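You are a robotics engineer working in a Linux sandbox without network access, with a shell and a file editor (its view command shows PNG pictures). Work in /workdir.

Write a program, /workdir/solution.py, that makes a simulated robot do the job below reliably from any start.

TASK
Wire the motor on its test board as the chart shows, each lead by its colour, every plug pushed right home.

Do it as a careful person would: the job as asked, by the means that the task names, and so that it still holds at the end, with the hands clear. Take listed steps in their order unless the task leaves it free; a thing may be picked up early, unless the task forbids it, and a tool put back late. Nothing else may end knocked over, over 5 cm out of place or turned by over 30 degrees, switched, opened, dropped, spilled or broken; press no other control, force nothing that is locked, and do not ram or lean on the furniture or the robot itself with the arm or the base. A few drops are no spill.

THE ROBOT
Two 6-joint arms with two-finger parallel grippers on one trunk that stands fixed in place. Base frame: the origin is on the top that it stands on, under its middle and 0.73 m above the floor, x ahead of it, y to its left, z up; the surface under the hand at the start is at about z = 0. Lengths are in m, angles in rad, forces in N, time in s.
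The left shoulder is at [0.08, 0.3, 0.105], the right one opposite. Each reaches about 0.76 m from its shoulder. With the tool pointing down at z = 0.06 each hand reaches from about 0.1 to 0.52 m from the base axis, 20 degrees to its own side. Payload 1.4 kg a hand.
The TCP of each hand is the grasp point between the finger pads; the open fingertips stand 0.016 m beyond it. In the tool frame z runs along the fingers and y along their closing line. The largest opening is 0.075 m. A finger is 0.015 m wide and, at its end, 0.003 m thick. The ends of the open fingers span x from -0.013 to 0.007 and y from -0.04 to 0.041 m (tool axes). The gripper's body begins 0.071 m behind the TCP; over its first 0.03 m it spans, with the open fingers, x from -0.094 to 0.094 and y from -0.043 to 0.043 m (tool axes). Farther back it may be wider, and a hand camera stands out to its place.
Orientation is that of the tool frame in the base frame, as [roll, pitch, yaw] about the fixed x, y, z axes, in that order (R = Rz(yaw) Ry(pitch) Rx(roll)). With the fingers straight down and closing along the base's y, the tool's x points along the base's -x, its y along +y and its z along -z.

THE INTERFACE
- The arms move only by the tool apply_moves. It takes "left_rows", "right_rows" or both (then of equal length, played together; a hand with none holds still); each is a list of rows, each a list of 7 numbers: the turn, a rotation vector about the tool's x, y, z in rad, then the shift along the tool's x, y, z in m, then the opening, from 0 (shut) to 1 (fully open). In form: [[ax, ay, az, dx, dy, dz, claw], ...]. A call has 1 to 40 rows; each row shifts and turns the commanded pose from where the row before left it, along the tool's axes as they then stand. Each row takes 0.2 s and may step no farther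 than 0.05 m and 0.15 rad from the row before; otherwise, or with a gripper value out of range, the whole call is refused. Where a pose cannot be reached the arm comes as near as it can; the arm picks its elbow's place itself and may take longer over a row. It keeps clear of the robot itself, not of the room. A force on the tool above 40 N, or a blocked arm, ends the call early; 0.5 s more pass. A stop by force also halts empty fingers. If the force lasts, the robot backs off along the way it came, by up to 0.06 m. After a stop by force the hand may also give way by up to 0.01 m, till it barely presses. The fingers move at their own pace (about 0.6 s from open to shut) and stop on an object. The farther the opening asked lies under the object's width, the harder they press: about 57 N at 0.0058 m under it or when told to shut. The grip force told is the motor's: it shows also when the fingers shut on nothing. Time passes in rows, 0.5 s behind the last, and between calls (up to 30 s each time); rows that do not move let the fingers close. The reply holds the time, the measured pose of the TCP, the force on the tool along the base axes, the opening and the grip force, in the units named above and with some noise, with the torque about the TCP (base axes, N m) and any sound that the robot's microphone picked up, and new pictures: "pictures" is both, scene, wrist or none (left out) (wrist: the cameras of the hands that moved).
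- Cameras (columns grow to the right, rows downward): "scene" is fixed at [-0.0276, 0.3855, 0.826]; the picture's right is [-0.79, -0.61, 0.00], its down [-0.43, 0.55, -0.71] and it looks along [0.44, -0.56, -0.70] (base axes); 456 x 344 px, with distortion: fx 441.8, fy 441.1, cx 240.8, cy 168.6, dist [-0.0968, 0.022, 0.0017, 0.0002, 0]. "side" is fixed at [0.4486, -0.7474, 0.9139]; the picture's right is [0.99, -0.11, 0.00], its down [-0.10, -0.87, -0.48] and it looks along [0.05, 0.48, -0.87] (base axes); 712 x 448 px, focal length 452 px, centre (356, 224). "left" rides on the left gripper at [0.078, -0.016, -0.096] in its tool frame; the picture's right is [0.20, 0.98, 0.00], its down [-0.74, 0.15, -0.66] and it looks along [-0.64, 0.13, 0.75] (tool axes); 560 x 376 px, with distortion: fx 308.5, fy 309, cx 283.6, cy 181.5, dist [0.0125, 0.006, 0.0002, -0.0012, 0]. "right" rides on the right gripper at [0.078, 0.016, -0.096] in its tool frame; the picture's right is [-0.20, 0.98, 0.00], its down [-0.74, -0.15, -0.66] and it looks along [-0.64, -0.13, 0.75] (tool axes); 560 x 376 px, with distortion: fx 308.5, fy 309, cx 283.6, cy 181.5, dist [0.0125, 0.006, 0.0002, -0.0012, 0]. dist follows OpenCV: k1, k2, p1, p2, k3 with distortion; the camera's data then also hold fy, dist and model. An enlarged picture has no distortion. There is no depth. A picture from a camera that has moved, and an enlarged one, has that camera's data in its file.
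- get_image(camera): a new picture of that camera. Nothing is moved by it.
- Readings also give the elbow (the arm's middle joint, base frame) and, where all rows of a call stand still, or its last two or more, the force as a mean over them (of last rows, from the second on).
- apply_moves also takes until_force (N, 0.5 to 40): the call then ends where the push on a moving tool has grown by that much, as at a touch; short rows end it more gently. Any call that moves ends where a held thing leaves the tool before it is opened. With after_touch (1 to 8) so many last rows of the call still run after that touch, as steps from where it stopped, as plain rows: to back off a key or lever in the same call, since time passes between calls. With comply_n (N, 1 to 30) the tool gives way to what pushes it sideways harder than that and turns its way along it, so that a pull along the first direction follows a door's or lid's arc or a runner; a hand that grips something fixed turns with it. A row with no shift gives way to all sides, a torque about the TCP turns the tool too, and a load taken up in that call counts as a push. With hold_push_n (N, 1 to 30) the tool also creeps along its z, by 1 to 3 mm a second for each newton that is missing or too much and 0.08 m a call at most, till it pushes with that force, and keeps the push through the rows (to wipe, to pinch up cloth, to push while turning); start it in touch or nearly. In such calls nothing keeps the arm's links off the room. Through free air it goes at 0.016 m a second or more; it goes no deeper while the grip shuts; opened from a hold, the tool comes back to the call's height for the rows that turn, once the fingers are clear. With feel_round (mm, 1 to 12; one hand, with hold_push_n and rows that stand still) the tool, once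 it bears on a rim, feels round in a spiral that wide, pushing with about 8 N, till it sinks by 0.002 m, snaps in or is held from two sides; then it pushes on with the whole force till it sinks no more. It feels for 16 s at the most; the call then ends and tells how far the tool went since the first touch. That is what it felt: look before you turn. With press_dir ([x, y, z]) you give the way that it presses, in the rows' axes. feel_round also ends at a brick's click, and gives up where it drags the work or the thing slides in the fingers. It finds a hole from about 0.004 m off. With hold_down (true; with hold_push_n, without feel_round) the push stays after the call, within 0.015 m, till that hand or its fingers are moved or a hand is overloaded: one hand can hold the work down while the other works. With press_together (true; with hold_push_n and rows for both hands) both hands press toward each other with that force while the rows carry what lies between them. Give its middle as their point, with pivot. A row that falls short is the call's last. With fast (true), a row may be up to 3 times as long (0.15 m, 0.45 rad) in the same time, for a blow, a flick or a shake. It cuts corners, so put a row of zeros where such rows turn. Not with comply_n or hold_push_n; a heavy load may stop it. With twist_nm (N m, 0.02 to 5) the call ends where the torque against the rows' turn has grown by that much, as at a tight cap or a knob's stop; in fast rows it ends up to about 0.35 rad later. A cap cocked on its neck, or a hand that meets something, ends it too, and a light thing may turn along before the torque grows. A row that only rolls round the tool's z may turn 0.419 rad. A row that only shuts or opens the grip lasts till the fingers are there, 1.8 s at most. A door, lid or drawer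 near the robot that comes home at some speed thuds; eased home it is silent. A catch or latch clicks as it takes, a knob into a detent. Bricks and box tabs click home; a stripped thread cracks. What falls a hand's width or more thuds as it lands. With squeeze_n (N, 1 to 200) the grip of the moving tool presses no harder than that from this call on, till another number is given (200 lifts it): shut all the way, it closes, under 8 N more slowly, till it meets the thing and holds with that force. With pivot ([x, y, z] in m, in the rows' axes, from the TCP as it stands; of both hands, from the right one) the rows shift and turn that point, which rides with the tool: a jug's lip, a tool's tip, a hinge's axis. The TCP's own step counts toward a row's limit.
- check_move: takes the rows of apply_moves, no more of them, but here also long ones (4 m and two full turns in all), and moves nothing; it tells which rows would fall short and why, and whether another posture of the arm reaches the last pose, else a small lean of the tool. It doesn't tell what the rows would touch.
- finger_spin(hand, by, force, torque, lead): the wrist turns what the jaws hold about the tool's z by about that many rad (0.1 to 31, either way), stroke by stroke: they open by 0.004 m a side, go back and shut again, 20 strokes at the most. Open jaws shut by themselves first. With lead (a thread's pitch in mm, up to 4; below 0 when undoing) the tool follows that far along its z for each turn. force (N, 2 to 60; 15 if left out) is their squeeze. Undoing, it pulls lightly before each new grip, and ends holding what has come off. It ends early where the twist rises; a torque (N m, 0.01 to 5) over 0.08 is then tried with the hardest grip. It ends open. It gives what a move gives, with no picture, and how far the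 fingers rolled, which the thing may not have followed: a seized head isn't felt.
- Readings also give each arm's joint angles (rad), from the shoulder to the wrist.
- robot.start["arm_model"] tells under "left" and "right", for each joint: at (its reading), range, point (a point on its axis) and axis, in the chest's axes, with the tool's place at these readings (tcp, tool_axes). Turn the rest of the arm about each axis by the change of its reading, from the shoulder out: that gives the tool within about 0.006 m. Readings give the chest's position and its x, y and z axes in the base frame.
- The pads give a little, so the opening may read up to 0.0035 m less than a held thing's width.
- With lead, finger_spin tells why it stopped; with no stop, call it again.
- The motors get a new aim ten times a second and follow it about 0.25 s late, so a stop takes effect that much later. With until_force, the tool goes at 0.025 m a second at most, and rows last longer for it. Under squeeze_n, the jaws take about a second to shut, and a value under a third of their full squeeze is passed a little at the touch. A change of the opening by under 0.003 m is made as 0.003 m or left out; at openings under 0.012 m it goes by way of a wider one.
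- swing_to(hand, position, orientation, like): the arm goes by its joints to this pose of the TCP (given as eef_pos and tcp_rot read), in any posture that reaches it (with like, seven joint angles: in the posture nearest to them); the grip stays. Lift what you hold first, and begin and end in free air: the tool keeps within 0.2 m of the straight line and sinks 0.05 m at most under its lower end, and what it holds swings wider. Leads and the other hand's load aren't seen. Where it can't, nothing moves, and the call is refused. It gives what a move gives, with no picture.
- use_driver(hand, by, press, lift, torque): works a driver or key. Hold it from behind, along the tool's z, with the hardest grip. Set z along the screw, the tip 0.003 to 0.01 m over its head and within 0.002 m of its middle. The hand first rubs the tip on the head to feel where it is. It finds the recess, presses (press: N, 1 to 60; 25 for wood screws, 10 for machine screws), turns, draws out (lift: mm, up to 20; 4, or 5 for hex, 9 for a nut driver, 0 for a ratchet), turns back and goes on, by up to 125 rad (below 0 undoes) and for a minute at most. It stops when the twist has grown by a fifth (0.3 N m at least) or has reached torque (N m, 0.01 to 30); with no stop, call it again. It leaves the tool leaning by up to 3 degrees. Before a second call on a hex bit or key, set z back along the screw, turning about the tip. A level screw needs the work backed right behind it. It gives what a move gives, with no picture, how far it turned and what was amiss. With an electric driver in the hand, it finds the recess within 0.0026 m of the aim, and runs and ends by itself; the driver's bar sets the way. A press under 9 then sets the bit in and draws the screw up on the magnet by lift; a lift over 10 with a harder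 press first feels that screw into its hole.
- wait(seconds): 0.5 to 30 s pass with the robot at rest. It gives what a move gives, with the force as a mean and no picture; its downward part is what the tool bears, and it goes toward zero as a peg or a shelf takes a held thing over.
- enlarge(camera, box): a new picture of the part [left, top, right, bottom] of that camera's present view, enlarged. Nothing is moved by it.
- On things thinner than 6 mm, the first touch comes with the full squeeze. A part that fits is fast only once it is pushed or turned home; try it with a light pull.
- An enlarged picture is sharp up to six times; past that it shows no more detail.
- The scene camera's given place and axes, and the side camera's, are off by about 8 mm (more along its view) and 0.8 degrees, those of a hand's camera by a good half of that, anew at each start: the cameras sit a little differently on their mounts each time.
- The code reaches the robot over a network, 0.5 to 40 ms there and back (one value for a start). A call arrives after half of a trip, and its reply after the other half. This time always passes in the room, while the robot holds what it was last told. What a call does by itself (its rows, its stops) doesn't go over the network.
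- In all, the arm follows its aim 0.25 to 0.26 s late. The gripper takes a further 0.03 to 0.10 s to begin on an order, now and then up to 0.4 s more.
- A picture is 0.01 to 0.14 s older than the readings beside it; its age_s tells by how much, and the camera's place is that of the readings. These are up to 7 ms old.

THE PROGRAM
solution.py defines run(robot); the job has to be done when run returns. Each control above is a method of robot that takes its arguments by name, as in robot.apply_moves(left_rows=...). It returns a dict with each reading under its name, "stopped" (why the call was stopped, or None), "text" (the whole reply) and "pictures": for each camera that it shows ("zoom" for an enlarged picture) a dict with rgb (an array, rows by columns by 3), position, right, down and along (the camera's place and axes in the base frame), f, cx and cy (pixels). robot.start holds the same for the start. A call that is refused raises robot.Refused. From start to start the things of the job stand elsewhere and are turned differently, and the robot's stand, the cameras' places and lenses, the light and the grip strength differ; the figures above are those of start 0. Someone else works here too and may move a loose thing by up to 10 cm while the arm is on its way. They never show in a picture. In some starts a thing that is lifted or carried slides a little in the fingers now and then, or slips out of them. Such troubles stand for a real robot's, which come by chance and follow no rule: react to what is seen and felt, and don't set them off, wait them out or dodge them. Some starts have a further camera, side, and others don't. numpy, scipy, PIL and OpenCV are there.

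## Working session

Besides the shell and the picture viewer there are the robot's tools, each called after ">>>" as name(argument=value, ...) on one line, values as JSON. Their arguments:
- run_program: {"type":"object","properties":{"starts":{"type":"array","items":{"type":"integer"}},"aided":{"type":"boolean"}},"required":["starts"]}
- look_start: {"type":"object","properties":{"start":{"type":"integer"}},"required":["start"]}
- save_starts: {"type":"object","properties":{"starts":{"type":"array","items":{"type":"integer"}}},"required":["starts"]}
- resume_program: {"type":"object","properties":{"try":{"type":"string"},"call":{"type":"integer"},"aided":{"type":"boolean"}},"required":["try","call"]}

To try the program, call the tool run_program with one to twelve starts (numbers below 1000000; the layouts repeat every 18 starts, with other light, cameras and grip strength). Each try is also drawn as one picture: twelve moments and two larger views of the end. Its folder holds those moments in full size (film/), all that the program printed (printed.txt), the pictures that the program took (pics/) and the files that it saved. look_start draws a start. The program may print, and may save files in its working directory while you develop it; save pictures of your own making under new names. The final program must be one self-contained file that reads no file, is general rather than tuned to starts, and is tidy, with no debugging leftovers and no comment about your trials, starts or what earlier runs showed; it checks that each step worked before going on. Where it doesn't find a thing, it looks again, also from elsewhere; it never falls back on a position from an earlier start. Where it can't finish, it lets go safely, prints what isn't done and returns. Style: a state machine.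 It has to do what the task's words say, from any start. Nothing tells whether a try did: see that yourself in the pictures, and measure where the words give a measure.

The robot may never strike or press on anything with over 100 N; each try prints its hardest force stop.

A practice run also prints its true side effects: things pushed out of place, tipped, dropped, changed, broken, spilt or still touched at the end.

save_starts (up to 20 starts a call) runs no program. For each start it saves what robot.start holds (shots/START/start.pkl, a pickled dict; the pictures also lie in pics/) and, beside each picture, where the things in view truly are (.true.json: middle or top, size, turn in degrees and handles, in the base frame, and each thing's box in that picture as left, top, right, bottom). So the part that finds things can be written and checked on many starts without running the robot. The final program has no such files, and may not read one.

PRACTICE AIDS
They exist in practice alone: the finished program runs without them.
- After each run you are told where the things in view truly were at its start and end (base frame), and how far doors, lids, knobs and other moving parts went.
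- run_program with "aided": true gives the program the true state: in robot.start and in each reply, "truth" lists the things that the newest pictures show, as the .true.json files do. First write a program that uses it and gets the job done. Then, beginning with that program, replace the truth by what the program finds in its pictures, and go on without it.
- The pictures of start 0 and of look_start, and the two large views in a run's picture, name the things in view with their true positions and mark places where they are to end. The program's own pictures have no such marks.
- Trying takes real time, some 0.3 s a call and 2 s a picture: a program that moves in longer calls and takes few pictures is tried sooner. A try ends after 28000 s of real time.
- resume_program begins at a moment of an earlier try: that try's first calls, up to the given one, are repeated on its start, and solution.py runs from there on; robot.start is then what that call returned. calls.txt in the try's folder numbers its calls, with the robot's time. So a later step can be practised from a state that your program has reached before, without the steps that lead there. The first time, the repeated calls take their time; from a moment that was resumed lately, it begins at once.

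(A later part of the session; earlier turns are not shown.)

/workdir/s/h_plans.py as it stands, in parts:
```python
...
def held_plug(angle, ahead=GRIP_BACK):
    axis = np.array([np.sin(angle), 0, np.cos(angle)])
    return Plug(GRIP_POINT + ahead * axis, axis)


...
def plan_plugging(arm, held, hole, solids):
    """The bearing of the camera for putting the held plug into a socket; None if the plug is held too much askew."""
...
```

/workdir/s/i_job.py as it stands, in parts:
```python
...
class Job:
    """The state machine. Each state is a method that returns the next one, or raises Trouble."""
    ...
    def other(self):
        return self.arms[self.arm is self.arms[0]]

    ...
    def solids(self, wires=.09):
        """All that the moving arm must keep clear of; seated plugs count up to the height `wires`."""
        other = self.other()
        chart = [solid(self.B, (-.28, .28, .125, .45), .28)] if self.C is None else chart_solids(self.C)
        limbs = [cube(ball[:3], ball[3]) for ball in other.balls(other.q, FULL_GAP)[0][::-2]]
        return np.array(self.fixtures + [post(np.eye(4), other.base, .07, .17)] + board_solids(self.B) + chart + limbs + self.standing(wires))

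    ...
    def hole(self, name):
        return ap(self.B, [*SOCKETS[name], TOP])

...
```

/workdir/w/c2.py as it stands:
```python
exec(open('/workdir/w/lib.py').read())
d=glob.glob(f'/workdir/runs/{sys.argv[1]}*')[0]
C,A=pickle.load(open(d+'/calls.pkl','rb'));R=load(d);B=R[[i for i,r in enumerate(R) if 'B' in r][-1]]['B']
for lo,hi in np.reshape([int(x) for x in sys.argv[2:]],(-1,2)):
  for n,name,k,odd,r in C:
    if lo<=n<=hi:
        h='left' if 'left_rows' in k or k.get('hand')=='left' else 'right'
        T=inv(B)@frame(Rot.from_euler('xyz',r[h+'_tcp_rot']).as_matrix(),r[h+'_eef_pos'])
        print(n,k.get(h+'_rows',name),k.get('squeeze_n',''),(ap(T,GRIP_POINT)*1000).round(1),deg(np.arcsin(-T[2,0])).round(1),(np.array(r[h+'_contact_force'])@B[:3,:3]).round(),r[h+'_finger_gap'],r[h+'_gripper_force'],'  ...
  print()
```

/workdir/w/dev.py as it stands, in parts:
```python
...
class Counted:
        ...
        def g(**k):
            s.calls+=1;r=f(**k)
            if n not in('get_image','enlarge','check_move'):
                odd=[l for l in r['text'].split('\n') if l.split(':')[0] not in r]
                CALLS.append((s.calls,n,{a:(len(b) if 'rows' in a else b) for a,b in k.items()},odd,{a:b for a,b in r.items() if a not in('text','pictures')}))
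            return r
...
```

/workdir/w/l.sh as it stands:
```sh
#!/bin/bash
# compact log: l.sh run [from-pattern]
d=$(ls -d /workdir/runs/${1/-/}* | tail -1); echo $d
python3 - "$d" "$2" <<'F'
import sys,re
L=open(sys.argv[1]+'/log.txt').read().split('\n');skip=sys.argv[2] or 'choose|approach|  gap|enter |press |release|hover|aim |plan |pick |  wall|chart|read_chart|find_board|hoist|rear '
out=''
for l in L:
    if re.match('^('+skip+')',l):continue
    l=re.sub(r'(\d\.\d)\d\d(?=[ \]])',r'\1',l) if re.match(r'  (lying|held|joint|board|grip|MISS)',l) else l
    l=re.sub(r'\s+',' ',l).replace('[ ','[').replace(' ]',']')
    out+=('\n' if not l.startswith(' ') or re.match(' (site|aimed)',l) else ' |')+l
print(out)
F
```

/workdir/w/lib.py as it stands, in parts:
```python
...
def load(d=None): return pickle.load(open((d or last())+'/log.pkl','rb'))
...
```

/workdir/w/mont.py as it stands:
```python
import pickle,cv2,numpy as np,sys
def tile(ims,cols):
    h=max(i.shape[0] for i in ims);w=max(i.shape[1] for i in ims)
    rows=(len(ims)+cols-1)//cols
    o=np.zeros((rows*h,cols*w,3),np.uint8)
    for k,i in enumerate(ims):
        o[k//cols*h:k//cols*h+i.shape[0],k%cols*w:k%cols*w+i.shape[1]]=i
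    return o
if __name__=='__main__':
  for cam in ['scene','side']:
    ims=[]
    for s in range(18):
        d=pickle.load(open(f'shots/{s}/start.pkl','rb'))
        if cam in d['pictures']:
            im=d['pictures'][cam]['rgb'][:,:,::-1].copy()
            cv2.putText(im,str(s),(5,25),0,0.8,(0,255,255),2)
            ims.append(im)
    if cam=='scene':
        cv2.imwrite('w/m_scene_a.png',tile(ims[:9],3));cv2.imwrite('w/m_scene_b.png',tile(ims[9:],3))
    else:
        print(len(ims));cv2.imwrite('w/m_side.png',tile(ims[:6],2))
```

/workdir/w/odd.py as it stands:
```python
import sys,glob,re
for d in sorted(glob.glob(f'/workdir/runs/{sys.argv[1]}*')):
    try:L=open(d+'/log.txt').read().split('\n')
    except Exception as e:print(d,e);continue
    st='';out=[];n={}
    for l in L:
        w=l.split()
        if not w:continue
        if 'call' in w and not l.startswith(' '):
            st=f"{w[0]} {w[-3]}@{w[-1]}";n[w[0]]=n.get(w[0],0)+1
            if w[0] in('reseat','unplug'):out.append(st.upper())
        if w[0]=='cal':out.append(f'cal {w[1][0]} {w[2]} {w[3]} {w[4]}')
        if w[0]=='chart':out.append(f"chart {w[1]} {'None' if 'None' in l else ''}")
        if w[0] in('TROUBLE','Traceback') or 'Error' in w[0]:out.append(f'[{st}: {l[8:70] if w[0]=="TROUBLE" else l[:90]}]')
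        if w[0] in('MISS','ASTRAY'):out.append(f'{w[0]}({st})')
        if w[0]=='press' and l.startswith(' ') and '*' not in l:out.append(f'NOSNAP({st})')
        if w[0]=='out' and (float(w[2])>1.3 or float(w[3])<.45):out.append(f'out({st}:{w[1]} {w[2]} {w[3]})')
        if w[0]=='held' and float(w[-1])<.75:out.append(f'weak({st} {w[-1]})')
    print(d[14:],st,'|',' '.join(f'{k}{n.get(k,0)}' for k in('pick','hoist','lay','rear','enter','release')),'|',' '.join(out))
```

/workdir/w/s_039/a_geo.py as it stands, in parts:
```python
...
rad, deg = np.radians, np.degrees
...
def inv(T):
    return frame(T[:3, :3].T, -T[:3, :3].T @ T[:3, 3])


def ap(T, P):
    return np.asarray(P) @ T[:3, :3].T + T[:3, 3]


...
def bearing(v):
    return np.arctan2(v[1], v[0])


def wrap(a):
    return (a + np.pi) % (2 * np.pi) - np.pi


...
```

```bash
cd /workdir; python3 w/odd.py 040; grep -n "left the tool\|leaves\|TROUBLE" runs/040_start1/log.txt | head -30
```

```text
040_start1 finish None@2508 | pick36 hoist6 lay18 rear43 enter9 release8 | cal l 8 0.7 True chart 0.88  [hover PE@631: the plug is held askew] [rear PE@684: a move was stopped: stopped in row 5 (left hand): the held thi] [rear PE@780: a move was stopped: stopped in row 5 (left hand): the held thi] [hover PE@838: the plug is held askew] [hover PE@898: the plug is held askew] MISS(enter Z2@1379) [hover PE@1518: the plug is held askew] [hover PE@1591: the plug is held askew] [hover PE@1650: the plug is held askew] [hover PE@1709: the plug is held askew] [rear PE@1742: a move was stopped: stopped in row 4 (left hand): the held thi] [hover PE@1835: the plug is held askew] [rear PE@1866: a move was stopped: stopped in row 2 (left hand): the held thi] ASTRAY(pick PE@1914) [rear PE@1936: a move was stopped: stopped in row 5 (left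 hand): the held thi] [hover PE@2075: the plug is held askew] [rear PE@2111: a move was stopped: stopped in row 4 (left hand): the held thi] [hover PE@2187: the plug is held askew] [rear PE@2241: a move was stopped: stopped in row 4 (left hand): the held thi] [hover PE@2305: the plug is held askew] [rear PE@2335: a move was stopped: stopped in row 4 (left hand): the held thi] [rear PE@2408: a move was stopped: stopped in row 4 (left hand): the held thi] [rear PE@2460: a move was stopped: stopped in row 4 (left hand): the held thi] out(inspect None@2498:Z1 14.2 0.1) out(inspect None@2498:C2 1.4 0.56)
040_start10 press Z2@1450 | pick20 hoist5 lay10 rear20 enter9 release7 | cal l 8 0.93 True chart 0.82  [hover PE@673: the plug is held askew] [hover PE@735: the plug is held askew] [hover PE@794: the plug is held askew] [hover PE@850: the plug is held askew] [hover PE@902: the plug is held askew] [pick PE@922: the grip missed the plug] [rear PE@961: a move was stopped: stopped in row 3 (left hand): the held thi] MISS(enter Z2@1412)
040_start11 rear PE@2589 | pick36 hoist7 lay20 rear40 enter10 release9 | cal l 8 0.73 True chart 0.84  [rear U1@234: a move was stopped: stopped in row 3 (left hand): the held thi] [pick U1@277: a move was stopped: stopped in row 6 (left hand): the held thi] weak(rear U1@317 0.57) [rear U1@317: the plug in the hand is not seen] [rear U1@375: a move was stopped: stopped in row 4 (left hand): the held thi] [rear U1@461: a move was stopped: stopped in row 5 (left hand): the held thi] [rear U1@539: a move was stopped: stopped in row 4 (left hand): the held thi] [rear U2@694: the plug is not held by its body] [rear U2@771: a move was stopped: stopped in row 4 (left hand): the held thi] [hover U2@854: a place is out of reach] [hover PE@1061: the plug is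 held askew] [hover PE@1117: the plug is held askew] [hover PE@1172: the plug is held askew] [hover PE@1228: the plug is held askew] [hover PE@1289: the plug is held askew] [hover PE@1349: the plug is held askew] [hover PE@1405: the plug is held askew] [pick Z1@1534: the grip missed the plug] [seek Z1@1562: no loose red plug is seen] [seek Z1@1588: no loose red plug is seen] UNPLUG Z1@1607 NOSNAP(press Z1@1804) [seek U1@2127: no loose brown plug is seen] [hover PE@2336: the plug is held askew] [hover PE@2390: the plug is held askew] [hover PE@2476: the plug is held askew] [hover PE@2537: the plug is held askew]
040_start12 seek U2@2593 | pick32 hoist6 lay28 rear58 enter3 release3 | cal l 8 0.99 True chart 0.83  [seek U2@331: a move was stopped: stopped in row 10 (left hand): the force o] [seek U2@335: a move was stopped: stopped in row 6 (left hand): the force on] [pick U2@348: the fingers do not get down to the plug] UNPLUG U2@383 out(unplug U2@383:N -6.1 0.0) [unplug U2@383: the grip missed the plug] weak(rear U2@422 0.23) [rear U2@422: the plug in the hand is not seen] weak(rear U2@482 0.26) [rear U2@482: the plug in the hand is not seen] weak(rear U2@544 0.28) [rear U2@544: the plug in the hand is not seen] weak(rear U2@611 0.42) [rear U2@611: the plug in the hand is not seen] cal r 10 1.98 True weak(rear PE@829 0.49) [rear PE@829: the plug in the hand is not seen] weak(rear PE@892 0.67) weak(hover PE@930 0.5) [hover PE@930: the plug in the hand is not seen] weak(rear PE@971 0.57) [rear PE@971: the plug in the hand is not seen] weak(rear PE@1036 0.43) [rear PE@1036: the plug in the hand is not seen] weak(rear PE@1106 0.47) [rear PE@1106: the plug in the hand is not seen] weak(rear PE@1191 0.49) [rear PE@1191: the plug in the hand is not seen] weak(rear PE@1276 0.55)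 [rear PE@1276: the plug in the hand is not seen] weak(rear C1@1514 0.74) weak(hover C1@1533 0.7) [aim C1@1539: the sockets are not seen] weak(rear C1@1570 0.61) weak(hover C1@1589 0.63) [aim C1@1595: the sockets are not seen] weak(rear C1@1628 0.56) [rear C1@1628: the plug in the hand is not seen] weak(hover C1@1705 0.72) [aim C1@1711: the sockets are not seen] [aim C1@1872: the sockets are not seen] weak(rear C2@2020 0.72) weak(rear C2@2042 0.67) weak(rear C2@2060 0.67) weak(rear C2@2112 0.58) [rear C2@2112: the plug in the hand is not seen]
040_start13 finish None@2545 | pick33 hoist8 lay18 rear33 enter16 release15 | cal l 9 0.89 True chart 0.79  [approach L@98: the plug is not where it was] [seek U1@226: no loose brown plug is seen] [seek U1@251: no loose brown plug is seen] [seek U1@271: no loose brown plug is seen] UNPLUG U1@291 [seek U1@389: no loose brown plug is seen] [lay Z1@1110: a straight way is out of reach] out(release Z2@1407:Z2 -3.5 0.31) [rear U1@1475: a move was stopped: stopped in row 4 (left hand): the held thi] [seek U1@1492: no loose brown plug is seen] [seek U1@1514: no loose brown plug is seen] UNPLUG U1@1533 [seek U1@1622: no loose brown plug is seen] [pick U1@1669: the fingers do not get down to the plug] [approach U1@1710: the plug is not where it was] UNPLUG U1@1715 NOSNAP(press L@1783) [aim L@1817: the sockets are not seen] [rear L@1851: a move was stopped: stopped in row 5 (left hand): the held thi] [lay Z1@1979: a straight way is out of reach] [lay Z1@2067: a straight way is out of reach] [lay Z1@2097: a straight way is out of reach] out(inspect U1@2325:N -2.0 0.0) out(inspect N@2420:U2 5.6 0.0) out(inspect None@2423:U2 8.3 0.0)
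040_start14 Traceback recent@last): | pick27 hoist7 lay15 rear30 enter11 release8 | cal l 8 0.79 True chart 0.82  [rear U1@176: a move was stopped: stopped in row 4 (left hand): the held thi] [seek U1@197: no loose brown plug is seen] [rear U1@253: a move was stopped: stopped in row 3 (left hand): the held thi] [seek U1@280: no loose brown plug is seen] [hover U2@572: a place is out of reach] [pick PE@684: the grip missed the plug] cal r 8 0.57 True [rear PE@884: a move was stopped: stopped in row 4 (left hand): the held thi] [hover PE@946: the plug is held askew] [hover PE@1004: the plug is held askew] [approach PE@1016: the plug is not where it was] [hover PE@1072: the plug is held askew] [hover PE@1126: the plug is held askew] [approach Z1@1321: the plug is not where it was] [approach Z1@1333: the plug is not where it was] weak(enter Z2@1656 0.74) MISS(enter Z2@1656) NOSNAP(press Z2@1690) MISS(enter Z2@1729) [hover PE@1890: the plug is held askew] [hover PE@1948: the plug is held askew] [hover PE@2029: the plug is held askew] [hover PE@2111: the plug is held askew] [hover PE@2165: the plug is held askew] [hover PE@2234: the plug is held askew] ASTRAY(hover PE@2290) ASTRAY(hover PE@2290) [aim PE@2307: the sockets are not seen] [Traceback recent@last):: Traceback (most recent call last):]
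040_start2 press Z1@2334 | pick30 hoist7 lay17 rear29 enter10 release8 | cal l 8 0.62 True chart 0.9  [pick L@76: the fingers do not get down to the plug] [pick L@130: the grip missed the plug] [plan U1@348: the brown plug is out of reach] [approach PE@661: the plug is not where it was] [pick PE@689: the grip missed the plug] [approach PE@713: the plug is not where it was] [approach PE@721: the plug is not where it was] [hover PE@821: the plug is held askew] [hover PE@877: the plug is held askew] [hover PE@935: the plug is held askew] [hover PE@994: the plug is held askew] MISS(enter C1@1097) ASTRAY(pick Z1@1184) [approach Z1@1209: a place is out of reach] [approach Z1@1217: a place is out of reach] [approach Z1@1225: a place is out of reach] UNPLUG Z1@1226 [hover C1@1286: the plug is gone from the fingers] [seek Z1@1379: no loose red plug is seen] [rear Z2@1627: a move was stopped: stopped in row 4 (left hand): the held thi] [hover PE@1808: the plug is held askew] [hover PE@1868: the plug is held askew] [hover PE@1929: the plug is held askew] [hover PE@1993: the plug is held askew] [hover PE@2066: the plug is held askew] [rear PE@2098: a move was stopped: stopped in row 1 (left hand): the held thi] [hover PE@2182: the plug is held askew] [hover PE@2238: the plug is held askew] weak(rear Z1@2276 0.7) weak(hover Z1@2321 0.63) NOSNAP(press Z1@2334) weak(press Z1@2334 0.59) [press Z1@2334: the plug in the hand is not seen]
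040_start3 finish None@1037 | pick10 hoist5 lay0 rear11 enter10 release10 | cal r 9 0.66 True chart 0.84  out(inspect Z2@1014:L 0.2 0.38)
040_start4 press Z1@1355 | pick16 hoist5 lay6 rear18 enter9 release8 | cal l 8 0.76 True chart 0.79  [rear U1@264: a move was stopped: stopped in row 5 (left hand): the held thi] [rear U1@337: a move was stopped: stopped in row 5 (left hand): the held thi] [seek U1@352: no loose brown plug is seen] UNPLUG U1@371 [approach U1@490: the plug is not where it was] [hover PE@935: the plug is held askew] ASTRAY(hover PE@991) ASTRAY(release PE@1031) out(release PE@1031:PE 5.1 0.0)
040_start5 Traceback recent@last): | pick6 hoist4 lay1 rear7 enter6 release5 | cal r 8 0.66 True chart 0.84  MISS(enter U1@203) [rear U2@416: a move was stopped: stopped in row 4 (right hand): the held th] [seek U2@431: no loose blue plug is seen] [seek U2@447: no clear way] UNPLUG U2@460 [aim PE@716: the sockets are not seen] [approach PE@733: what is to be looked at is out of sight] [Traceback recent@last):: Traceback (most recent call last):]
040_start7 finish None@1380 | pick17 hoist5 lay7 rear17 enter12 release10 | cal r 8 0.83 True chart 0.85  weak(enter Z2@1293 0.71) MISS(enter Z2@1293) MISS(enter Z2@1316)
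040_start8 pick Z2@1346 | pick16 hoist6 lay4 rear13 enter11 release9 | cal l 8 0.96 True chart 0.78  NOSNAP(press U2@456) [pick PE@564: the fingers do not get down to the plug] cal r 8 0.74 True [pick PE@646: a move was stopped: stopped in row 8 (right hand): the held th] MISS(enter C2@1225)
167:TROUBLE the plug is held askew
188:TROUBLE a move was stopped: stopped in row 5 (left hand): the held thing left the tool; the commanded pose is now the measured one
229:TROUBLE a move was stopped: stopped in row 5 (left hand): the held thing left the tool; the commanded pose is now the measured one
247:TROUBLE the plug is held askew
266:TROUBLE the plug is held askew
451:TROUBLE the plug is held askew
475:TROUBLE the plug is held askew
494:TROUBLE the plug is held askew
513:TROUBLE the plug is held askew
529:TROUBLE a move was stopped: stopped in row 4 (left hand): the held thing left the tool; the commanded pose is now the measured one
552:TROUBLE the plug is held askew
569:TROUBLE a move was stopped: stopped in row 2 (left hand): the held thing left the tool; the commanded pose is now the measured one
585:TROUBLE a move was stopped: stopped in row 5 (left hand): the held thing left the tool; the commanded pose is now the measured one
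613:TROUBLE the plug is held askew
629:TROUBLE a move was stopped: stopped in row 4 (left hand): the held thing left the tool; the commanded pose is now the measured one
647:TROUBLE the plug is held askew
668:TROUBLE a move was stopped: stopped in row 4 (left hand): the held thing left the tool; the commanded pose is now the measured one
686:TROUBLE the plug is held askew
702:TROUBLE a move was stopped: stopped in row 4 (left hand): the held thing left the tool; the commanded pose is now the measured one
722:TROUBLE a move was stopped: stopped in row 4 (left hand): the held thing left the tool; the commanded pose is now the measured one
737:TROUBLE a move was stopped: stopped in row 4 (left hand): the held thing left the tool; the commanded pose is now the measured one
```

```bash
cd /workdir; tail -4 runs/040_start5/log.txt | cut -c1-400; tail -3 runs/040_start14/log.txt | cut -c1-400; python3 - <<'E'
import re,glob
# list all rearings with outcome
for d in sorted(glob.glob('/workdir/runs/040*')):
    try:L=open(d+'/log.txt').read().split('\n')
    except: continue
    grip=plan=None
    for i,l in enumerate(L):
        if l.startswith('  plan'):plan=l
        if l.startswith('  grip'):grip=l
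        if l.startswith('TROUBLE') and 'held thing' in l:
            j=i
            while not L[j].startswith(('rear','pick')):j-=1
            print(d[18:],L[j],'|',re.sub(r'\s+',' ',grip or ''),'|',' '.join(re.sub(r'\s+',' ',x)[:60] for x in L[j+1:i] if x.startswith(('  site','  wall'))))
E
```

```text
Refused: it found no way there; nothing moved

cpu 92.899541324
Refused: it found no way there; nothing moved

cpu 293.390686741
start1 rear green PE call 684 |  grip 0.0106 [-3.692 -2.946 9.849] 86 |  site [-0.158 -0.078 0.028] 0 [24.982 17. ]  wall [-5.4 1.7]
start1 rear green PE call 780 |  grip 0.0104 [-2.818 1.366 10.809] 65 |  site [-0.158 -0.078 0.028] 0 [48.13 17. ]  wall [ 6.1 -1.3]
start1 rear green PE call 1742 |  grip 0.0106 [-2.292 -0.917 9.645] 86 |  site [-0.158 -0.078 0.028] 0 [66. 20.446]  wall [-2.4 0.5]
start1 rear green PE call 1866 |  grip 0.0106 [-2.08 1.109 11.075] 80 |  site [-0.158 -0.078 0.028] 0 [62.837 17. ]  wall [ 3.9 -0.7]
start1 rear green PE call 1936 |  grip 0.0104 [-0.659 -1.965 11.454] 85 |  site [-0.158 -0.078 0.028] 0 [66. 19.393]  wall [ 2.4 -1. ]
start1 rear green PE call 2111 |  grip 0.0106 [-3.356 -2.011 9.446] 87 |  site [-0.158 -0.078 0.028] 0 [66. 20.713]  wall [-2.1 -0.1]
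start1 rear green PE call 2241 |  grip 0.0106 [-5.359 -1.75 9.652] 86 |  site [-0.158 -0.078 0.028] 0 [25.602 17. ]  wall [-5.2 -0.5]
start1 rear green PE call 2335 |  grip 0.0106 [-3.834 0.542 9.126] 88 |  site [-0.158 -0.078 0.028] 0 [66. 22.4]  wall [-3.3 0.9]
start1 rear green PE call 2408 |  grip 0.0106 [-4.927 -2.512 10.066] 85 |  site [-0.158 -0.078 0.028] 0 [22.319 17. ]  wall [-5.2 1.3]
start1 rear green PE call 2460 |  grip 0.0106 [-3.859 -4.145 11.566] 84 |  site [-0.158 -0.078 0.028] 0 [66. 17.613]  wall [-1.1 2. ]
start10 rear green PE call 961 |  grip 0.0106 [-3.103 -2.616 11.92 ] 94 |  site [-0.158 -0.023 0.028] 0 [66. 27.508]  wall [-0.9 -1.3]
start11 rear brown U1 call 234 |  grip 0.0105 [-2.36 -0.022 7.236] 80 |  site [-0.158 0.01 0.028] 0 [62.661 17. ]  wall [-2. -0.2]
start11 pick brown U1 call 277 |  grip 0.0108 [-1.655 0.486 5.773] 74 | 
start11 rear brown U1 call 375 |  grip 0.0105 [-4.739 0.962 9.242] 86 |  site [-0.158 0.01 0.028] 0 [66. 19.607]  wall [-4.6 0.9]
start11 rear brown U1 call 461 |  grip 0.0105 [-3.483 1.612 9.744] 86 |  site [-0.158 0.01 0.028] 0 [24.019 17. ]  wall [-4.8 2.4]
start11 rear brown U1 call 539 |  grip 0.0105 [-1.949 -0.251 6.768] 73 |  site [-0.158 0.01 0.028] 0 [25.431 17. ]  wall [-4.8 1.3]
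start11 rear blue U2 call 771 |  grip 0.0105 [-3.431 -0.064 9.339] 86 |  site [-0.158 -0.034 0.028] 0 [23.077 17. ]  wall [-5.8 0.2]
start13 rear brown U1 call 1475 |  grip 0.0105 [-3.711 1.432 12.268] 87 |  site [-0.158 0.01 0.028] 0 [24.341 17. ]  wall [-4. 2.8]
start13 rear brown L call 1851 |  grip 0.0105 [-3.758 -1.128 11.361] 87 |  site [-0.158 0.01 0.028] 0 [66. 20.546]  wall [-1.3 1.2]
start14 rear brown U1 call 176 |  grip 0.0104 [-4.169 4.332 8.941] 85 |  site [-0.158 0.01 0.028] 0 [66. 19.047]  wall [-1.3 -0.7]
start14 rear brown U1 call 253 |  grip 0.0106 [-2.69 -0.239 9.409] 87 |  site [-0.158 0.01 0.028] 0 [66. 20.986]  wall [-3.2 1.3]
start14 rear green PE call 884 |  grip 0.0106 [-0.732 -0.49 8.958] 87 |  site [-0.158 -0.078 0.028] 0 [22.783 17. ]  wall [-4.7 0.9]
start2 rear white Z2 call 1627 |  grip 0.0106 [-4.24 5.668 8.916] 96 |  site [ 0.126 -0.107 0.028] 90 [23.841 17. ]  wall [-4.9 0.4]
start2 rear green PE call 2098 |  grip 0.0106 [-3.569 -2.901 9.717] 85 |  site [-0.158 -0.067 0.028] 0 [66. 19.117]  wall [-2.7 -0.2]
start4 rear brown U1 call 264 |  grip 0.0106 [-1.99 4.454 10.078] 85 |  site [-0.158 0.01 0.028] 0 [22.606 17. ]  wall [-6.3 1.4]
start4 rear brown U1 call 337 |  grip 0.0106 [-5.064 -1.379 4.677] 75 |  site [-0.158 0.01 0.028] 0 [25.185 17. ]  wall [-4.3 -0.8]
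start5 rear blue U2 call 416 |  grip 0.0105 [-1.396 1.341 4.653] 74 |  site [-0.158 -0.034 0.028] 0 [26.509 17. ]  wall [-4.9 2.1]
start8 pick green PE call 646 |  grip 0.0103 [-3.442 -2.268 11.045] -77 | 
```

```bash
cd /workdir; python3 w/c2.py 040_start14 176 184 253 262; python3 w/c2.py 040_start11 234 243 375 384; python3 - <<'E'
import re,glob,collections
# outcome of all rearings by site
res=collections.defaultdict(list)
for d in sorted(glob.glob('/workdir/runs/040*')+glob.glob('/workdir/runs/039*')):
    try:L=open(d+'/log.txt').read().split('\n')
    except: continue
    if d.endswith('12'):continue
    for i,l in enumerate(L):
        if l.startswith('  site'):
            v=[float(x) for x in re.findall(r'-?\d+\.?\d*',l)]
            j=i+1;out='?'
            while L[j].startswith(' '):
                if L[j].startswith('  held'):out=re.findall(r'-?\d+\.?\d*',L[j])[3]
                j+=1
            if L[j].startswith('TROUBLE'):out='X'+L[j][8:14]
            res[(d[18:],'W' if abs(v[3])<20 else 'S' if 60<v[3]<120 else 'E','1st' if v[4]>50 else '2nd')].append(out[:4] if out[0]=='X' else '%.0f'%float(out) if out!='?' else out)
for k in sorted(res):print(k,' '.join(res[k]))
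E
```

```text
178 32  [-208.5   14.9   76.3] 19.5 [-1.  2.  1.] 0.0104 58.2 
180 6  [-206.2   14.1   46.7] 20.2 [-0. -1.  0.] 0.0104 58.4 
182 7  [-193.4   12.1   45.7] 19.8 [-2.  1.  1.] 0.0104 58.3 
184 5 1 [-193.3   12.    45.6] 19.8 [-3.  0.  1.] 0.0115 5.6 

255 20  [-211.9   13.9   76.8] 21.4 [0. 1. 1.] 0.0104 57.9 
257 6  [-205.1   15.1   47.5] 21.8 [-0. -0.  0.] 0.0104 57.9 
259 3  [-206.2   14.1   44.8] 22.0 [-1. -0.  0.] 0.0104 57.7 
261 8  [-192.8   14.7   44.4] 20.6 [-3.  2. -0.] 0.0104 57.6 

236 38  [-202.5   -0.4   73.3] 15.5 [-0.  2.  0.] 0.0105 51.7 
238 6  [-197.1   -1.6   43.1] 15.6 [-0.  0.  1.] 0.0105 51.0 
240 7  [-185.8   -2.    43.2] 15.6 [-2.  1.  0.] 0.0105 50.8 
242 5 1 [-185.8   -2.    43.4] 15.8 [-1.  0.  0.] 0.0113 4.9 

377 25  [-201.8    4.1   70.6] 18.3 [0. 0. 1.] 0.0105 50.8 
379 6  [-197.8   -2.7   42.1] 18.8 [-1. -0. -1.] 0.0105 50.5 
381 3  [-196.5   -0.5   38.8] 18.8 [-0. -0.  1.] 0.0105 51.0 
383 7  [-182.8   -1.6   39.3] 16.9 [-4. -1. -0.] 0.0105 51.2 

('start0', 'E', '1st') 29 36 32 29
('start0', 'W', '1st') 32 31 17 36 41 38
('start0', 'W', '2nd') 37
('start1', 'E', '1st') 28 38
('start1', 'S', '1st') 32 37
('start1', 'W', '1st') 36 38 36 28 38 42 32 35 39 37 37 Xa m 39 Xa m Xa m 54 Xa m 39 43 34 Xa m 39 Xa m
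('start1', 'W', '2nd') Xa m Xa m 27 28 23 40 29 Xa m Xa m
('start10', 'E', '1st') 31 35
('start10', 'S', '1st') 36 38
('start10', 'W', '1st') 39 43 33 35 38 39 36 25 32 Xa m
('start10', 'W', '2nd') 31
('start11', 'E', '1st') 31 38 32
('start11', 'S', '1st') 31
('start11', 'W', '1st') 41 Xa m Xa m 41 42 29 Xthe 40 39 32 36 36 30 36 36 33 35 40 33 36 31 31 39
('start11', 'W', '2nd') 32 Xthe Xa m Xa m Xa m 35 27
('start13', 'E', '1st') 26 35 26 33
('start13', 'W', '1st') 32 32 35 39 41 Xa m 36 37 36 37
('start13', 'W', '2nd') 24 Xa m
('start14', 'E', '1st') 30 39 35 34
('start14', 'W', '1st') 33 Xa m Xa m 37 31 36 33 40 29 35 37 35 41 39 39 40 39 35 34
('start14', 'W', '2nd') Xa m 35 33 35
('start2', 'E', '1st') 38 35 41 30
('start2', 'S', '1st') 33 29 39
('start2', 'S', '2nd') Xa m
('start2', 'W', '1st') 38 36 31 35 38 37 33 37 34 36 33 40 Xa m 38 30
('start2', 'W', '2nd') 36
('start3', 'E', '1st') 29 27 26 32
('start3', 'W', '1st') 34 33 31 38 31 39
('start3', 'W', '2nd') 29
('start4', 'E', '1st') 24 38
('start4', 'W', '1st') 36 40 42 35 20 38 39 36 36
('start4', 'W', '2nd') Xa m Xa m
('start5', 'W', '1st') 32 37 34 44 37 30
('start5', 'W', '2nd') Xa m
('start6', 'E', '1st') 31 38 28
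('start6', 'E', '2nd') Xthe 29
('start6', 'W', '1st') 33 39 33 39 30 36
('start7', 'E', '1st') 31 34 29 36
('start7', 'W', '1st') 29 37 33 37 35 35
('start8', 'E', '1st') 32 36 28
('start8', 'W', '1st') 34 31 32 39 31
('start8', 'W', '2nd') 32
('start9', 'E', '1st') 32 34 29
('start9', 'W', '1st') 31 41 31 31 37
('start9', 'W', '2nd') 27 28
```

```bash
cd /workdir; python3 - <<'E'
exec(open('/workdir/w/lib.py').read())
for d in sorted(glob.glob('runs/040*')):
    try:C,A=pickle.load(open(d+'/calls.pkl','rb'))
    except: continue
    for i,(n,name,k,odd,r) in enumerate(C):
        if r.get('stopped') and 'held' in r['stopped']:
            h='left' if 'left_rows' in k else 'right'
            back=[j for j in range(i,max(i-12,0),-1) if C[j][2].get('squeeze_n')==1]
            print(d[9:],n,k,'since light',i-back[0] if back else None,r['stopped'][10:18],[(c[4][h+'_finger_gap'],c[4][h+'_gripper_force']) for c in C[i-1:i+2]])
E
```

```text
start1 694 {'left_rows': 5} since light 1  row 5 ( [(0.0114, 5.9), (0.0, 20.5), (0.0, 19.8)]
start1 790 {'left_rows': 5} since light 1  row 5 ( [(0.0102, 5.0), (0.0, 42.6), (0.0, 42.5)]
start1 1764 {'left_rows': 4} since light 5  row 4 ( [(0.0115, 4.6), (0.0, 17.8), (0.0, 17.4)]
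start1 1883 {'left_rows': 5, 'squeeze_n': 200} since light 5  row 2 ( [(0.011, 1.3), (0.0, 42.4), (0.0, 42.1)]
start1 1953 {'left_rows': 5} since light 4  row 5 ( [(0.0114, 4.1), (0.0, 18.6), (0.0, 18.6)]
start1 2130 {'left_rows': 4} since light 5  row 4 ( [(0.0115, 4.2), (0.0, 16.5), (0.0, 17.1)]
start1 2251 {'left_rows': 4} since light 1  row 4 ( [(0.0114, 5.9), (0.0, 20.0), (0.0, 20.6)]
start1 2355 {'left_rows': 4} since light 5  row 4 ( [(0.0114, 4.5), (0.0, 19.3), (0.0, 20.0)]
start1 2420 {'left_rows': 4} since light 1  row 4 ( [(0.0114, 5.6), (0.0, 23.1), (0.0, 22.7)]
start1 2482 {'left_rows': 4} since light 6  row 4 ( [(0.0114, 2.7), (0.0, 15.5), (0.0, 14.6)]
start11 250 {'left_rows': 3} since light 4  row 3 ( [(0.0116, 3.9), (0.0, 15.1), (0.0, 15.1)]
start11 288 {'left_rows': 7} since light None  row 6 ( [(0.0108, 51.1), (0.0, 39.4), (0.0, 39.1)]
start11 393 {'left_rows': 4} since light 4  row 4 ( [(0.0116, 4.1), (0.0, 15.1), (0.0, 14.8)]
start11 473 {'left_rows': 5} since light 1  row 5 ( [(0.0113, 4.8), (0.0, 17.4), (0.0, 17.8)]
start11 551 {'left_rows': 4} since light 1  row 4 ( [(0.0113, 5.3), (0.0, 17.1), (0.0, 17.8)]
start11 785 {'left_rows': 4} since light 1  row 4 ( [(0.0116, 4.7), (0.0, 16.6), (0.0, 17.4)]
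start13 1487 {'left_rows': 4} since light 1  row 4 ( [(0.0114, 5.8), (0.0, 23.8), (0.0, 23.8)]
start13 1865 {'left_rows': 5} since light 3  row 5 ( [(0.0114, 2.9), (0.0, 16.1), (0.0, 16.4)]
start14 192 {'left_rows': 4} since light 4  row 4 ( [(0.0115, 3.9), (0.0, 16.0), (0.0, 16.6)]
start14 275 {'left_rows': 3} since light 6  row 3 ( [(0.0115, 4.4), (0.0, 17.9), (0.0, 17.3)]
start14 894 {'left_rows': 4} since light 1  row 4 ( [(0.0115, 5.6), (0.0, 21.7), (0.0, 21.7)]
start2 1639 {'left_rows': 4} since light 1  row 4 ( [(0.0114, 5.9), (0.0106, 0.1), (0.0, 22.5)]
start2 2117 {'left_rows': 5, 'squeeze_n': 200} since light 5  row 1 ( [(0.0112, 4.1), (0.0, 43.4), (0.0, 43.1)]
start5 426 {'right_rows': 4} since light 1  row 4 ( [(0.0113, 5.8), (0.0, 20.1), (0.0, 20.4)]
```

```bash
cd /workdir; python3 - <<'E'
exec(open('/workdir/w/lib.py').read())
R=load(glob.glob('runs/040_start11')[0])
print([(i,r.get('text')) for i,r in enumerate([r for r in R if r['tag']=='film'])][:24])
E
python3 w/f.py 040_start11 wall 4 0.55 0 12
```

```text
[(0, '0 pick L'), (1, '1 hoist L'), (2, '2 hoist L'), (3, '3 lay L'), (4, '4 pick L'), (5, '5 release L'), (6, '6 pick U1'), (7, '7 run U1'), (8, '8 run U1'), (9, '9 pick U1'), (10, '10 run U1'), (11, '11 lay U1'), (12, '12 pick U1'), (13, '13 run U1'), (14, '14 pick U1'), (15, '15 run U1'), (16, '16 pick U1'), (17, '17 run U1'), (18, '18 pick N'), (19, '19 hoist N'), (20, '20 hoist N'), (21, '21 release N'), (22, '22 pick U2'), (23, '23 run U2')]
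/workdir/runs/040_start11 34
```

View /workdir/w/a.png

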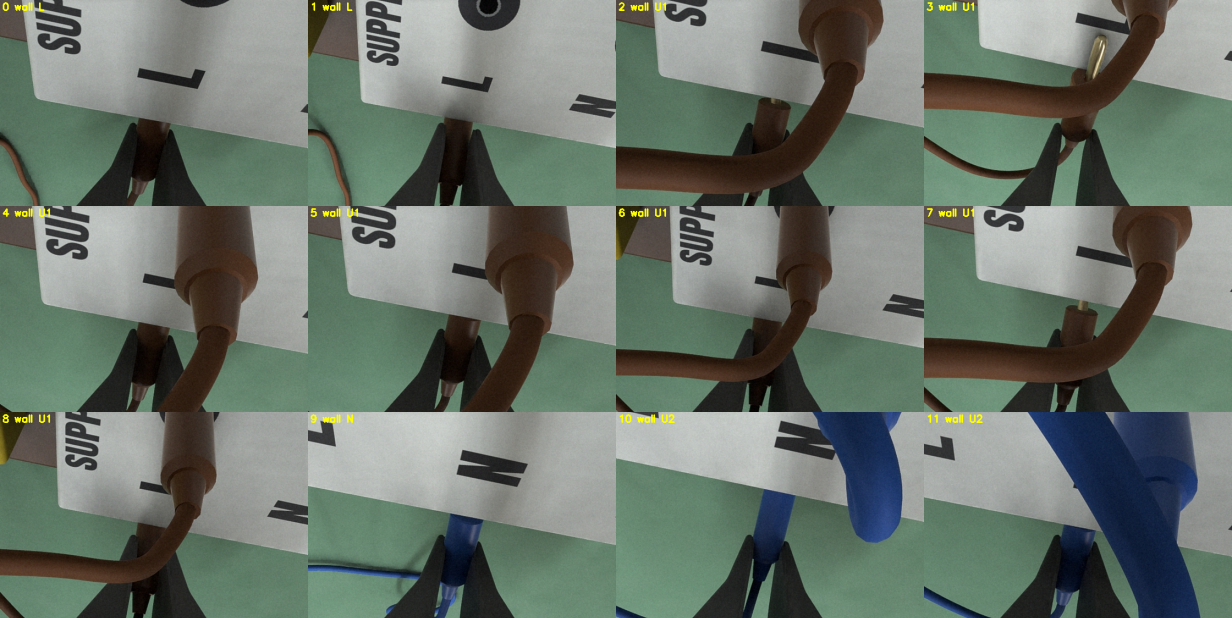

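```bash
cd /workdir; python3 - <<'E'
import re,glob,collections,numpy as np
np.set_printoptions(precision=1,suppress=True,linewidth=170)
N=lambda l:[float(x) for x in re.findall(r'-?\d+\.?\d*',l)]
rows=[]
for d in sorted(glob.glob('/workdir/runs/040*')+glob.glob('/workdir/runs/039*')):
    try:L=open(d+'/log.txt').read().split('\n')
    except: continue
    if d.endswith('12'):continue
    for i,l in enumerate(L):
        if l.startswith('  grip'):g=N(l)
        if l.startswith('  site') and N(l)[4]>50:
            j=i+1;h=None;arc=None
            while L[j].startswith(' '):
                if L[j].startswith('  held'):h=N(L[j])
                if L[j].startswith('  arc'):arc=L[j]
                if L[j].startswith('  wall'):w=N(L[j])
                j+=1
            if h and h[-1]>.75:
                a=np.radians(h[3]);t=np.array(h[:3])-[-3,0,10]
                rows.append([g[1],g[3],g[4],t@[np.sin(a),0,np.cos(a)],t@[np.cos(a),0,-np.sin(a)],h[3],len(arc.split())-1,N(l)[3],w[0],w[1]])
                if len(rows)%14==0:print(arc,h[:4])
r=np.array(rows);print(len(r));print('gx gz ang ahead side alpha steps turn wallx wallz');print(np.percentile(r,[0,5,25,50,75,95,100],axis=0))
print(np.corrcoef(r.T)[[3,4,5]].round(2)*100)
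E
```

```text
  arc 3.3:53+20/28 2.4:39+20/30 1.5:33+18/32 1.5:24+18/34 1.5:15+18/35 [18.491, -0.099, 42.575, 38.738]
  arc 3.3:49+19/28 2.3:36+19/31 1.5:29+18/32 1.5:21+18/34 1.5:17+18/35 1.9:12+17/35 [15.974, 0.441, 42.426, 35.995]
  arc 3.3:52+20/27 2.4:40+20/30 1.5:27+17/31 1.5:18+17/34 1.5:13+17/33 [16.789, 0.277, 43.763, 37.334]
  arc 3.3:47+22/26 2.3:31+22/29 1.5:18+17/33 1.5:11+17/33 [16.935, 0.352, 48.61, 24.928]
  arc 3.3:50+21/27 2.3:37+21/30 1.5:29+17/34 1.5:15+17/33 [15.968, 0.282, 42.738, 36.312]
  arc 3.3:53+21/28 2.4:40+21/29 1.6:27+17/31 1.5:11+16/32 [14.523, 0.352, 45.125, 31.401]
  arc 3.3:51+30/28 2.3:33+29/29 1.5:19+23/32 1.5:12+17/33 [13.802, 0.284, 42.811, 36.455]
  arc 3.3:49+39/27 2.3:34+40/29 1.5:28+33/35 1.5:16+26/33 1.5:11+18/33 [13.918, 0.312, 43.89, 34.593]
  arc 3.3:48+18/27 2.3:35+18/32 1.5:26+17/34 1.5:12+17/34 [15.56, 0.099, 42.651, 38.33]
  arc 3.3:51+18/29 2.3:43+19/32 2.1:32+17/33 1.5:20+17/32 1.5:11+17/34 [13.258, 0.325, 42.778, 30.469]
  arc 3.3:49+19/26 2.3:35+19/28 1.5:24+18/32 1.5:9+17/33 [14.34, 0.647, 43.108, 35.494]
  arc 3.3:49+31/26 2.3:34+31/27 1.5:17+24/28 1.5:9+17/31 [14.804, -0.166, 49.967, 28.702]
  arc 3.3:49+28/27 2.3:26+27/26 1.5:16+21/34 1.5:11+17/34 [13.571, 0.417, 46.857, 30.762]
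185
gx gz ang ahead side alpha steps turn wallx wallz
[[ -9.3   3.   70.   31.   -8.3  17.    2.  -15.   -7.8  -2.2]
 [ -5.8   6.5  74.2  33.5  -6.7  28.    3.    0.   -3.9  -1.3]
 [ -4.2   8.5  84.   36.4  -4.8  31.8   4.    0.   -2.4  -0.2]
 [ -2.9   9.4  86.   37.6  -3.8  35.2   4.    0.   -1.8   0.7]
 [ -1.9  10.3  90.   39.1  -2.4  37.9   5.   90.   -0.7   1.8]
 [ -0.3  13.  105.8  43.2  -0.   41.    7.  180.    1.8   3.9]
 [  2.9  14.9 117.   47.8   4.2  54.2   9.  180.   10.4   7.1]]
[[ 69.  38. -12. 100.  18. -24. -25.   2.  37.  -6.]
 [ 33. -22. -37.  18. 100. -34. -26.  11.  32. -12.]
 [-18. -17. -26. -24. -34. 100.  43. -31.  25. -34.]]
```

```bash
cd /workdir; cat > w/t21.py <<'E'
exec(open('w/lib.py').read())
L=pickle.load(open('w/layouts.pkl','rb'))
class Rb:pass
W=dict(brown=['L','U1'],blue=['N','U2'],green=['PE','E'],red=['C1','Z1'],white=['C2','Z2'])
AL=list(range(-10,56,5))
print(AL)
def row(j,arm,name):
    j.arm=arm;S=j.solids();out=[]
    for a in AL:
        b=plan_plugging(arm,held_plug(rad(a)),j.hole(name),S)
        out.append('   .' if b is None else '%4.0f'%deg(wrap(b-bearing(arm.base-j.hole(name)))))
    return ''.join(out)
for s in (1,2,4,6,10,11,14,17,13,0):
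    rb=Rb();rb.start=pickle.load(open(f'shots/{s}/start.pkl','rb'));j=Job(rb);j.B,j.C=L[s];j.wiring=W
    j.worker=min(j.arms,key=lambda a:np.linalg.norm(a.base-j.B[:3,3]));other=j.arms[j.worker is j.arms[0]]
    for a in j.arms:a.read=np.array([np.sign(a.base[1])*.6,-.55,.35,1,0,0])
    for name in (['PE','N','U2','E'] if s==17 else ['C2'] if s==6 else ['PE']):
        print(s,name,'w %.3f'%np.linalg.norm((j.hole(name)-j.worker.base)[:2]),row(j,j.worker,name))
        print(s,name,'o %.3f'%np.linalg.norm((j.hole(name)-other.base)[:2]),row(j,other,name))
    print('   other base',ap(inv(j.B),other.base)[:2]*1000, 'yaw',deg(bearing(j.B[:,0])).round())
E
python3 w/t21.py
```

```text
[-10, -5, 0, 5, 10, 15, 20, 25, 30, 35, 40, 45, 50, 55]
1 PE w 0.139   30  40  40  50  50 -90  80   .  70   .   .   .   .   .
1 PE o 0.589    .   .   .   .   .   .   .   .   .   .   0   0   0   0
   other base [ 455.74  -246.189] yaw -87.0
2 PE w 0.142   20  30  40  50  50 -80 -80 -80 -70   .   .   .   .   .
2 PE o 0.585    .   .   .   .   .   .   .   .   .   .   0   0   0   0
   other base [ 441.3947 -277.6594] yaw -84.0
4 PE w 0.162    0  20  30  30  40  50  50  60 -70 -70 -70  60   .   .
4 PE o 0.611    .   .   .   .   .   .   .   .   .   .   .   0   0 -10
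   other base [ 493.4559 -179.4026] yaw -96.0
6 C2 w 0.146  -20 -30 -40 -40 -50 -80 -80  80 -70   .   .   .   .   .
6 C2 o 0.618    .   .   .   .   .   .   .   .   .   .   .   0   0  10
   other base [-479.4602 -205.3922] yaw -88.0
10 PE w 0.124   40  50  60  50   .   .   .   .   .   .   .   .   .   .
10 PE o 0.582    .   .   .   .   .   .   .   .   .   .   0   0   0   0
   other base [ 441.5311 -268.8128] yaw -83.0
11 PE w 0.117   50  60  60   .   .   .   .   .   .   .   .   .   .   .
11 PE o 0.587    .   .   .   .   .   .   .   .   .   .   0   0  10   0
   other base [ 451.8596 -254.6271] yaw -84.0
14 PE w 0.138   30  40  40  50  50 -90  80   . -70   .   .   .   .   .
14 PE o 0.601    .   .   .   .   .   .   .   .   .   .   0   0   0 -10
   other base [ 486.9691 -155.9522] yaw -96.0
17 PE w 0.101    .   .   .   .   .   .   .   .   .   .   .   .   .   .
17 PE o 0.572    .   .   .   .   .   .   .   .   .   .   .  40  40   .
17 N w 0.143   20  30  40  50  50 -80  80 -80  70   .   .   .   .   .
17 N o 0.586    .   .   .   .   .   .   .   .   .   .   0   0 -10 -20
17 U2 w 0.148   20  30  40  40  50 -70 -80 -80 -70   .   .   .   .   .
17 U2 o 0.504    .   .   .   .   .   .   0   0   0   0   0   0   0   0
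17 E w 0.185    0   0  10  20  30  30  40  40 -50 -50 -50 -60  50  50
17 E o 0.461    .   .   .   .   .   0   0   0   0   0   0   0   0   0
   other base [ 442.0159 -233.4823] yaw -84.0
13 PE w 0.161    0  20  30  30  40  50  50 -60 -70 -70 -70  60   .   .
13 PE o 0.566    .   .   .   .   .   .   .   .   .   0   0   0   0   0
   other base [ 436. -232.] yaw -90.0
0 PE w 0.230    0   0   0   0   0 -10 -20 -30 -30 -40 -40 -40 -40 -40
0 PE o 0.463    .   .   .   .   .   0   0   0   0   0   0   0   0   0
   other base [-535.5169   98.7506] yaw -47.0
```

```bash
cd /workdir; python3 w/f.py 040_start12 film 3 0.75 0 12; bash w/l.sh 040_start12 | head -24 | cut -c1-420
```

```text
/workdir/runs/040_start12 95
/workdir/runs/040_start12

cal left 8 0.99 True [2.617 -0.231 -1.594 0.699 -2.333 -1.74] [0.346 0.126] -90.55735756708913
seek brown L call 35 | plan left [0.219 0.025 0.006] -179 1.75 1 [0. 0. 15.] 14 | lying True [-0.9 2.4 -0.] 0 1.69 fit [0.23 -2.5 -3.0] [1.1 -1.12] 0.81 | lying True [-3.2 1.0 3.0] 0 1.68 fit [0.8 -1.77 -2.7] [-0.6 -0.4] 0.79 | grip 0.0106 [-5.0 3.4 13.0] 104 | spot [-0.34 0. 0.]
 site [-0.158 -0.023 0.028] 0 [66. 37.957] | arc 3.3:49+38/25 2.3:36+38/28 1.5:30+32/33 1.5:21+25/35 1.5:15+17/34 | held [15.0 0.1 40.6] [36.1 0.0] 1.04 | held [14.9 0.1 40.9] [36.4 -0.0] 0.96 | joint [15.0 0.1 40.7] [36.3 0.0] 1.0 | board [-2.9 0.1 -2.2] [0.3 0.4 0.0] 10 0 0 0 0 0 0 0 0 0
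 aimed 0.7 [0.4 0.4 -3.5 -0.1 -0. -0.1] | entry [0.2 -0.8 3.3] [1.5 0.7 10.9] N [1.5 0.7 10.9 -0.3 -1. 0.2] | press 15:13.8/15.5 18:18.5/13.7* 21:21.8/16.6 [5.4 0.3 21.8 -0. -2.3 0.5] | board [-2.9 0.8 -2.1] [0.3 0.3 0.0] 8 0 0 0 0 0 0 0 0 0 | out L 0.3 0.73
seek brown U1 call 148 | plan left [-0.31 0.001 0.006] -143 1.58 1 [0. 0. -5.] 0 | lying True [3.08 -0.9 0.] -2 1.74 fit [-0.98 1.4 -1.9] [1.5 0.77] 0.66 | lying True [-1.0 1.8 1.9] -2 1.75 fit [0.5 -1.0 -2.9] [1.7 -0.3] 0.69 | grip 0.0106 [-2.9 1.8 10.7] 84
 site [-0.158 0.01 0.028] 0 [66. 18.491] | arc 3.3:53+19/28 2.4:29+17/25 1.5:14+16/32 | held [16.8 0.32 43.2] [35.4 0.3] 1.05 | held [16.6 0.2 43.8] [35.8 0.0] 1.0 | joint [16.6 0.2 43.7] [35.9 0.0] 1.04 | board [-2.4 0.6 -1.19] [0.2 0.4 0.1] 8 10 0 10 0 0 10 0 0 0
 aimed 0.4 [0.2 -0. -2.6 -0.2 -0.2 -0.4] | entry [-0.9 -1. 3.] [0.7 -0.1 10.7] N [0.7 -0.1 10.7 -0.5 -0.5 0.3] | press 15:13.6/14.6 18:15.6/14.2 21:20.5/15.9* 24:21.9/17.5 [5.2 -0.1 21.9 -1. -1.9 0.6] | board [-1.8 1.09 -0.6] [0.2 0.3 0.2] 8 10 0 8 0 0 8 0 0 0 | out U1 0.1 0.79
seek blue N call 223 | plan left [0.277 -0.103 0.006] -143 1.72 1 [0. 0. 10.] 10 | lying True [-1.7 1.8 -0.] -1 1.75 fit [-0.9 0.5 2.0] [1.82 0.9] 0.81 | lying True [0.9 -1.0 -2.0] -2 1.7 fit [-1.6 1.0 1.7] [2.48 1.2] 0.79 | grip 0.0106 [-6.2 2.0 9.9] 101 | spot [-0.34 0. 0.]
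 site [-0.158 -0.012 0.028] 0 [66. 34.934] | arc 3.3:48+35/25 2.3:32+35/29 1.5:22+28/33 1.5:13+21/34 1.5:13+17/34 | held [12.38 0.2 41.0] [33.2 0.0] 1.01 | held [12.4 0.2 40.8] [33.2 0.27] 0.99 | joint [12.5 0.2 40.81] [33.1 0.1] 1.01 | board [-2.7 -0.0 -0.9] [0.1 0.4 -0.1] 8 10 0 0 0 0 0 0 0 0
 aimed 0.4 [-0.4 0.1 -2.7 -0.1 -0.2 0.] | entry [-0.2 -0.8 3.3] [0.8 -0.2 10.8] N [0.8 -0.2 10.8 0.3 -0.8 -0.1] | press 15:13.5/13.9 18:16.0/14.8 21:20.2/15.4* 24:21.4/18.5 [4.8 1.3 21.4 0.2 -2.1 0.3] | board [-2.7 -0.7 -1.1] [0.0 0.5 -0.1] 8 3 0 0 0 0 0 0 0 0 | out N 0.3 0.77
seek blue U2 call 331
TROUBLE a move was stopped: stopped in row 10 (left hand): the force on the tool passed its limit at 43 N (the readings are from after the stop); the commanded pose is now the measured one
seek blue U2 call 335
TROUBLE a move was stopped: stopped in row 6 (left hand): the force on the tool passed its limit at 40 N (the readings are from after the stop); the commanded pose is now the measured one
seek blue U2 call 339 | plan left [-0.346 -0.006 0.006] 160 1.73 1 [12. 0. -25.] 31 | lying True [0.2 -4.7 -0.] -1 1.62 fit [0.2 1.9 -0.9] [0.8 -3.6] 0.74 | lying True [-0.8 -0.4 0.9] -1 1.66 fit [-0.0 1.1 -2.17] [1.3 -3.4] 0.68
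TROUBLE the fingers do not get down to the plug
unplug blue U2 call 383 | board [-2.3 -0.3 -0.2] [0.12 0.1 -0.5] 2 2 0 0 0 0 0 0 0 0 | out N -6.1 0.0
TROUBLE the grip missed the plug
drop blue N call 395
seek blue U2 call 398 | plan left [-0.321 -0.004 0.006] 165 1.68 1 [12. 0. -5.] 43 | lying True [2.7 0.2 0.] -4 1.74 fit [-0.55 0.9 3.62] [-1.07 -12.8] 0.69 | lying True [1.3 -1.5 -3.62] 2 1.74 fit [-0.9 0.5 3.8] [-2.32 -15.0] 0.66 | grip 0.0103 [2.2 5.4 7.8] 61
 site [-0.158 -0.034 0.028] 0 [43.727 17.] | arc 3.3:10+14/23 | held [17.7 -1.6 46.67] [32.2 -3.4] 0.23
TROUBLE the plug in the hand is not seen
```

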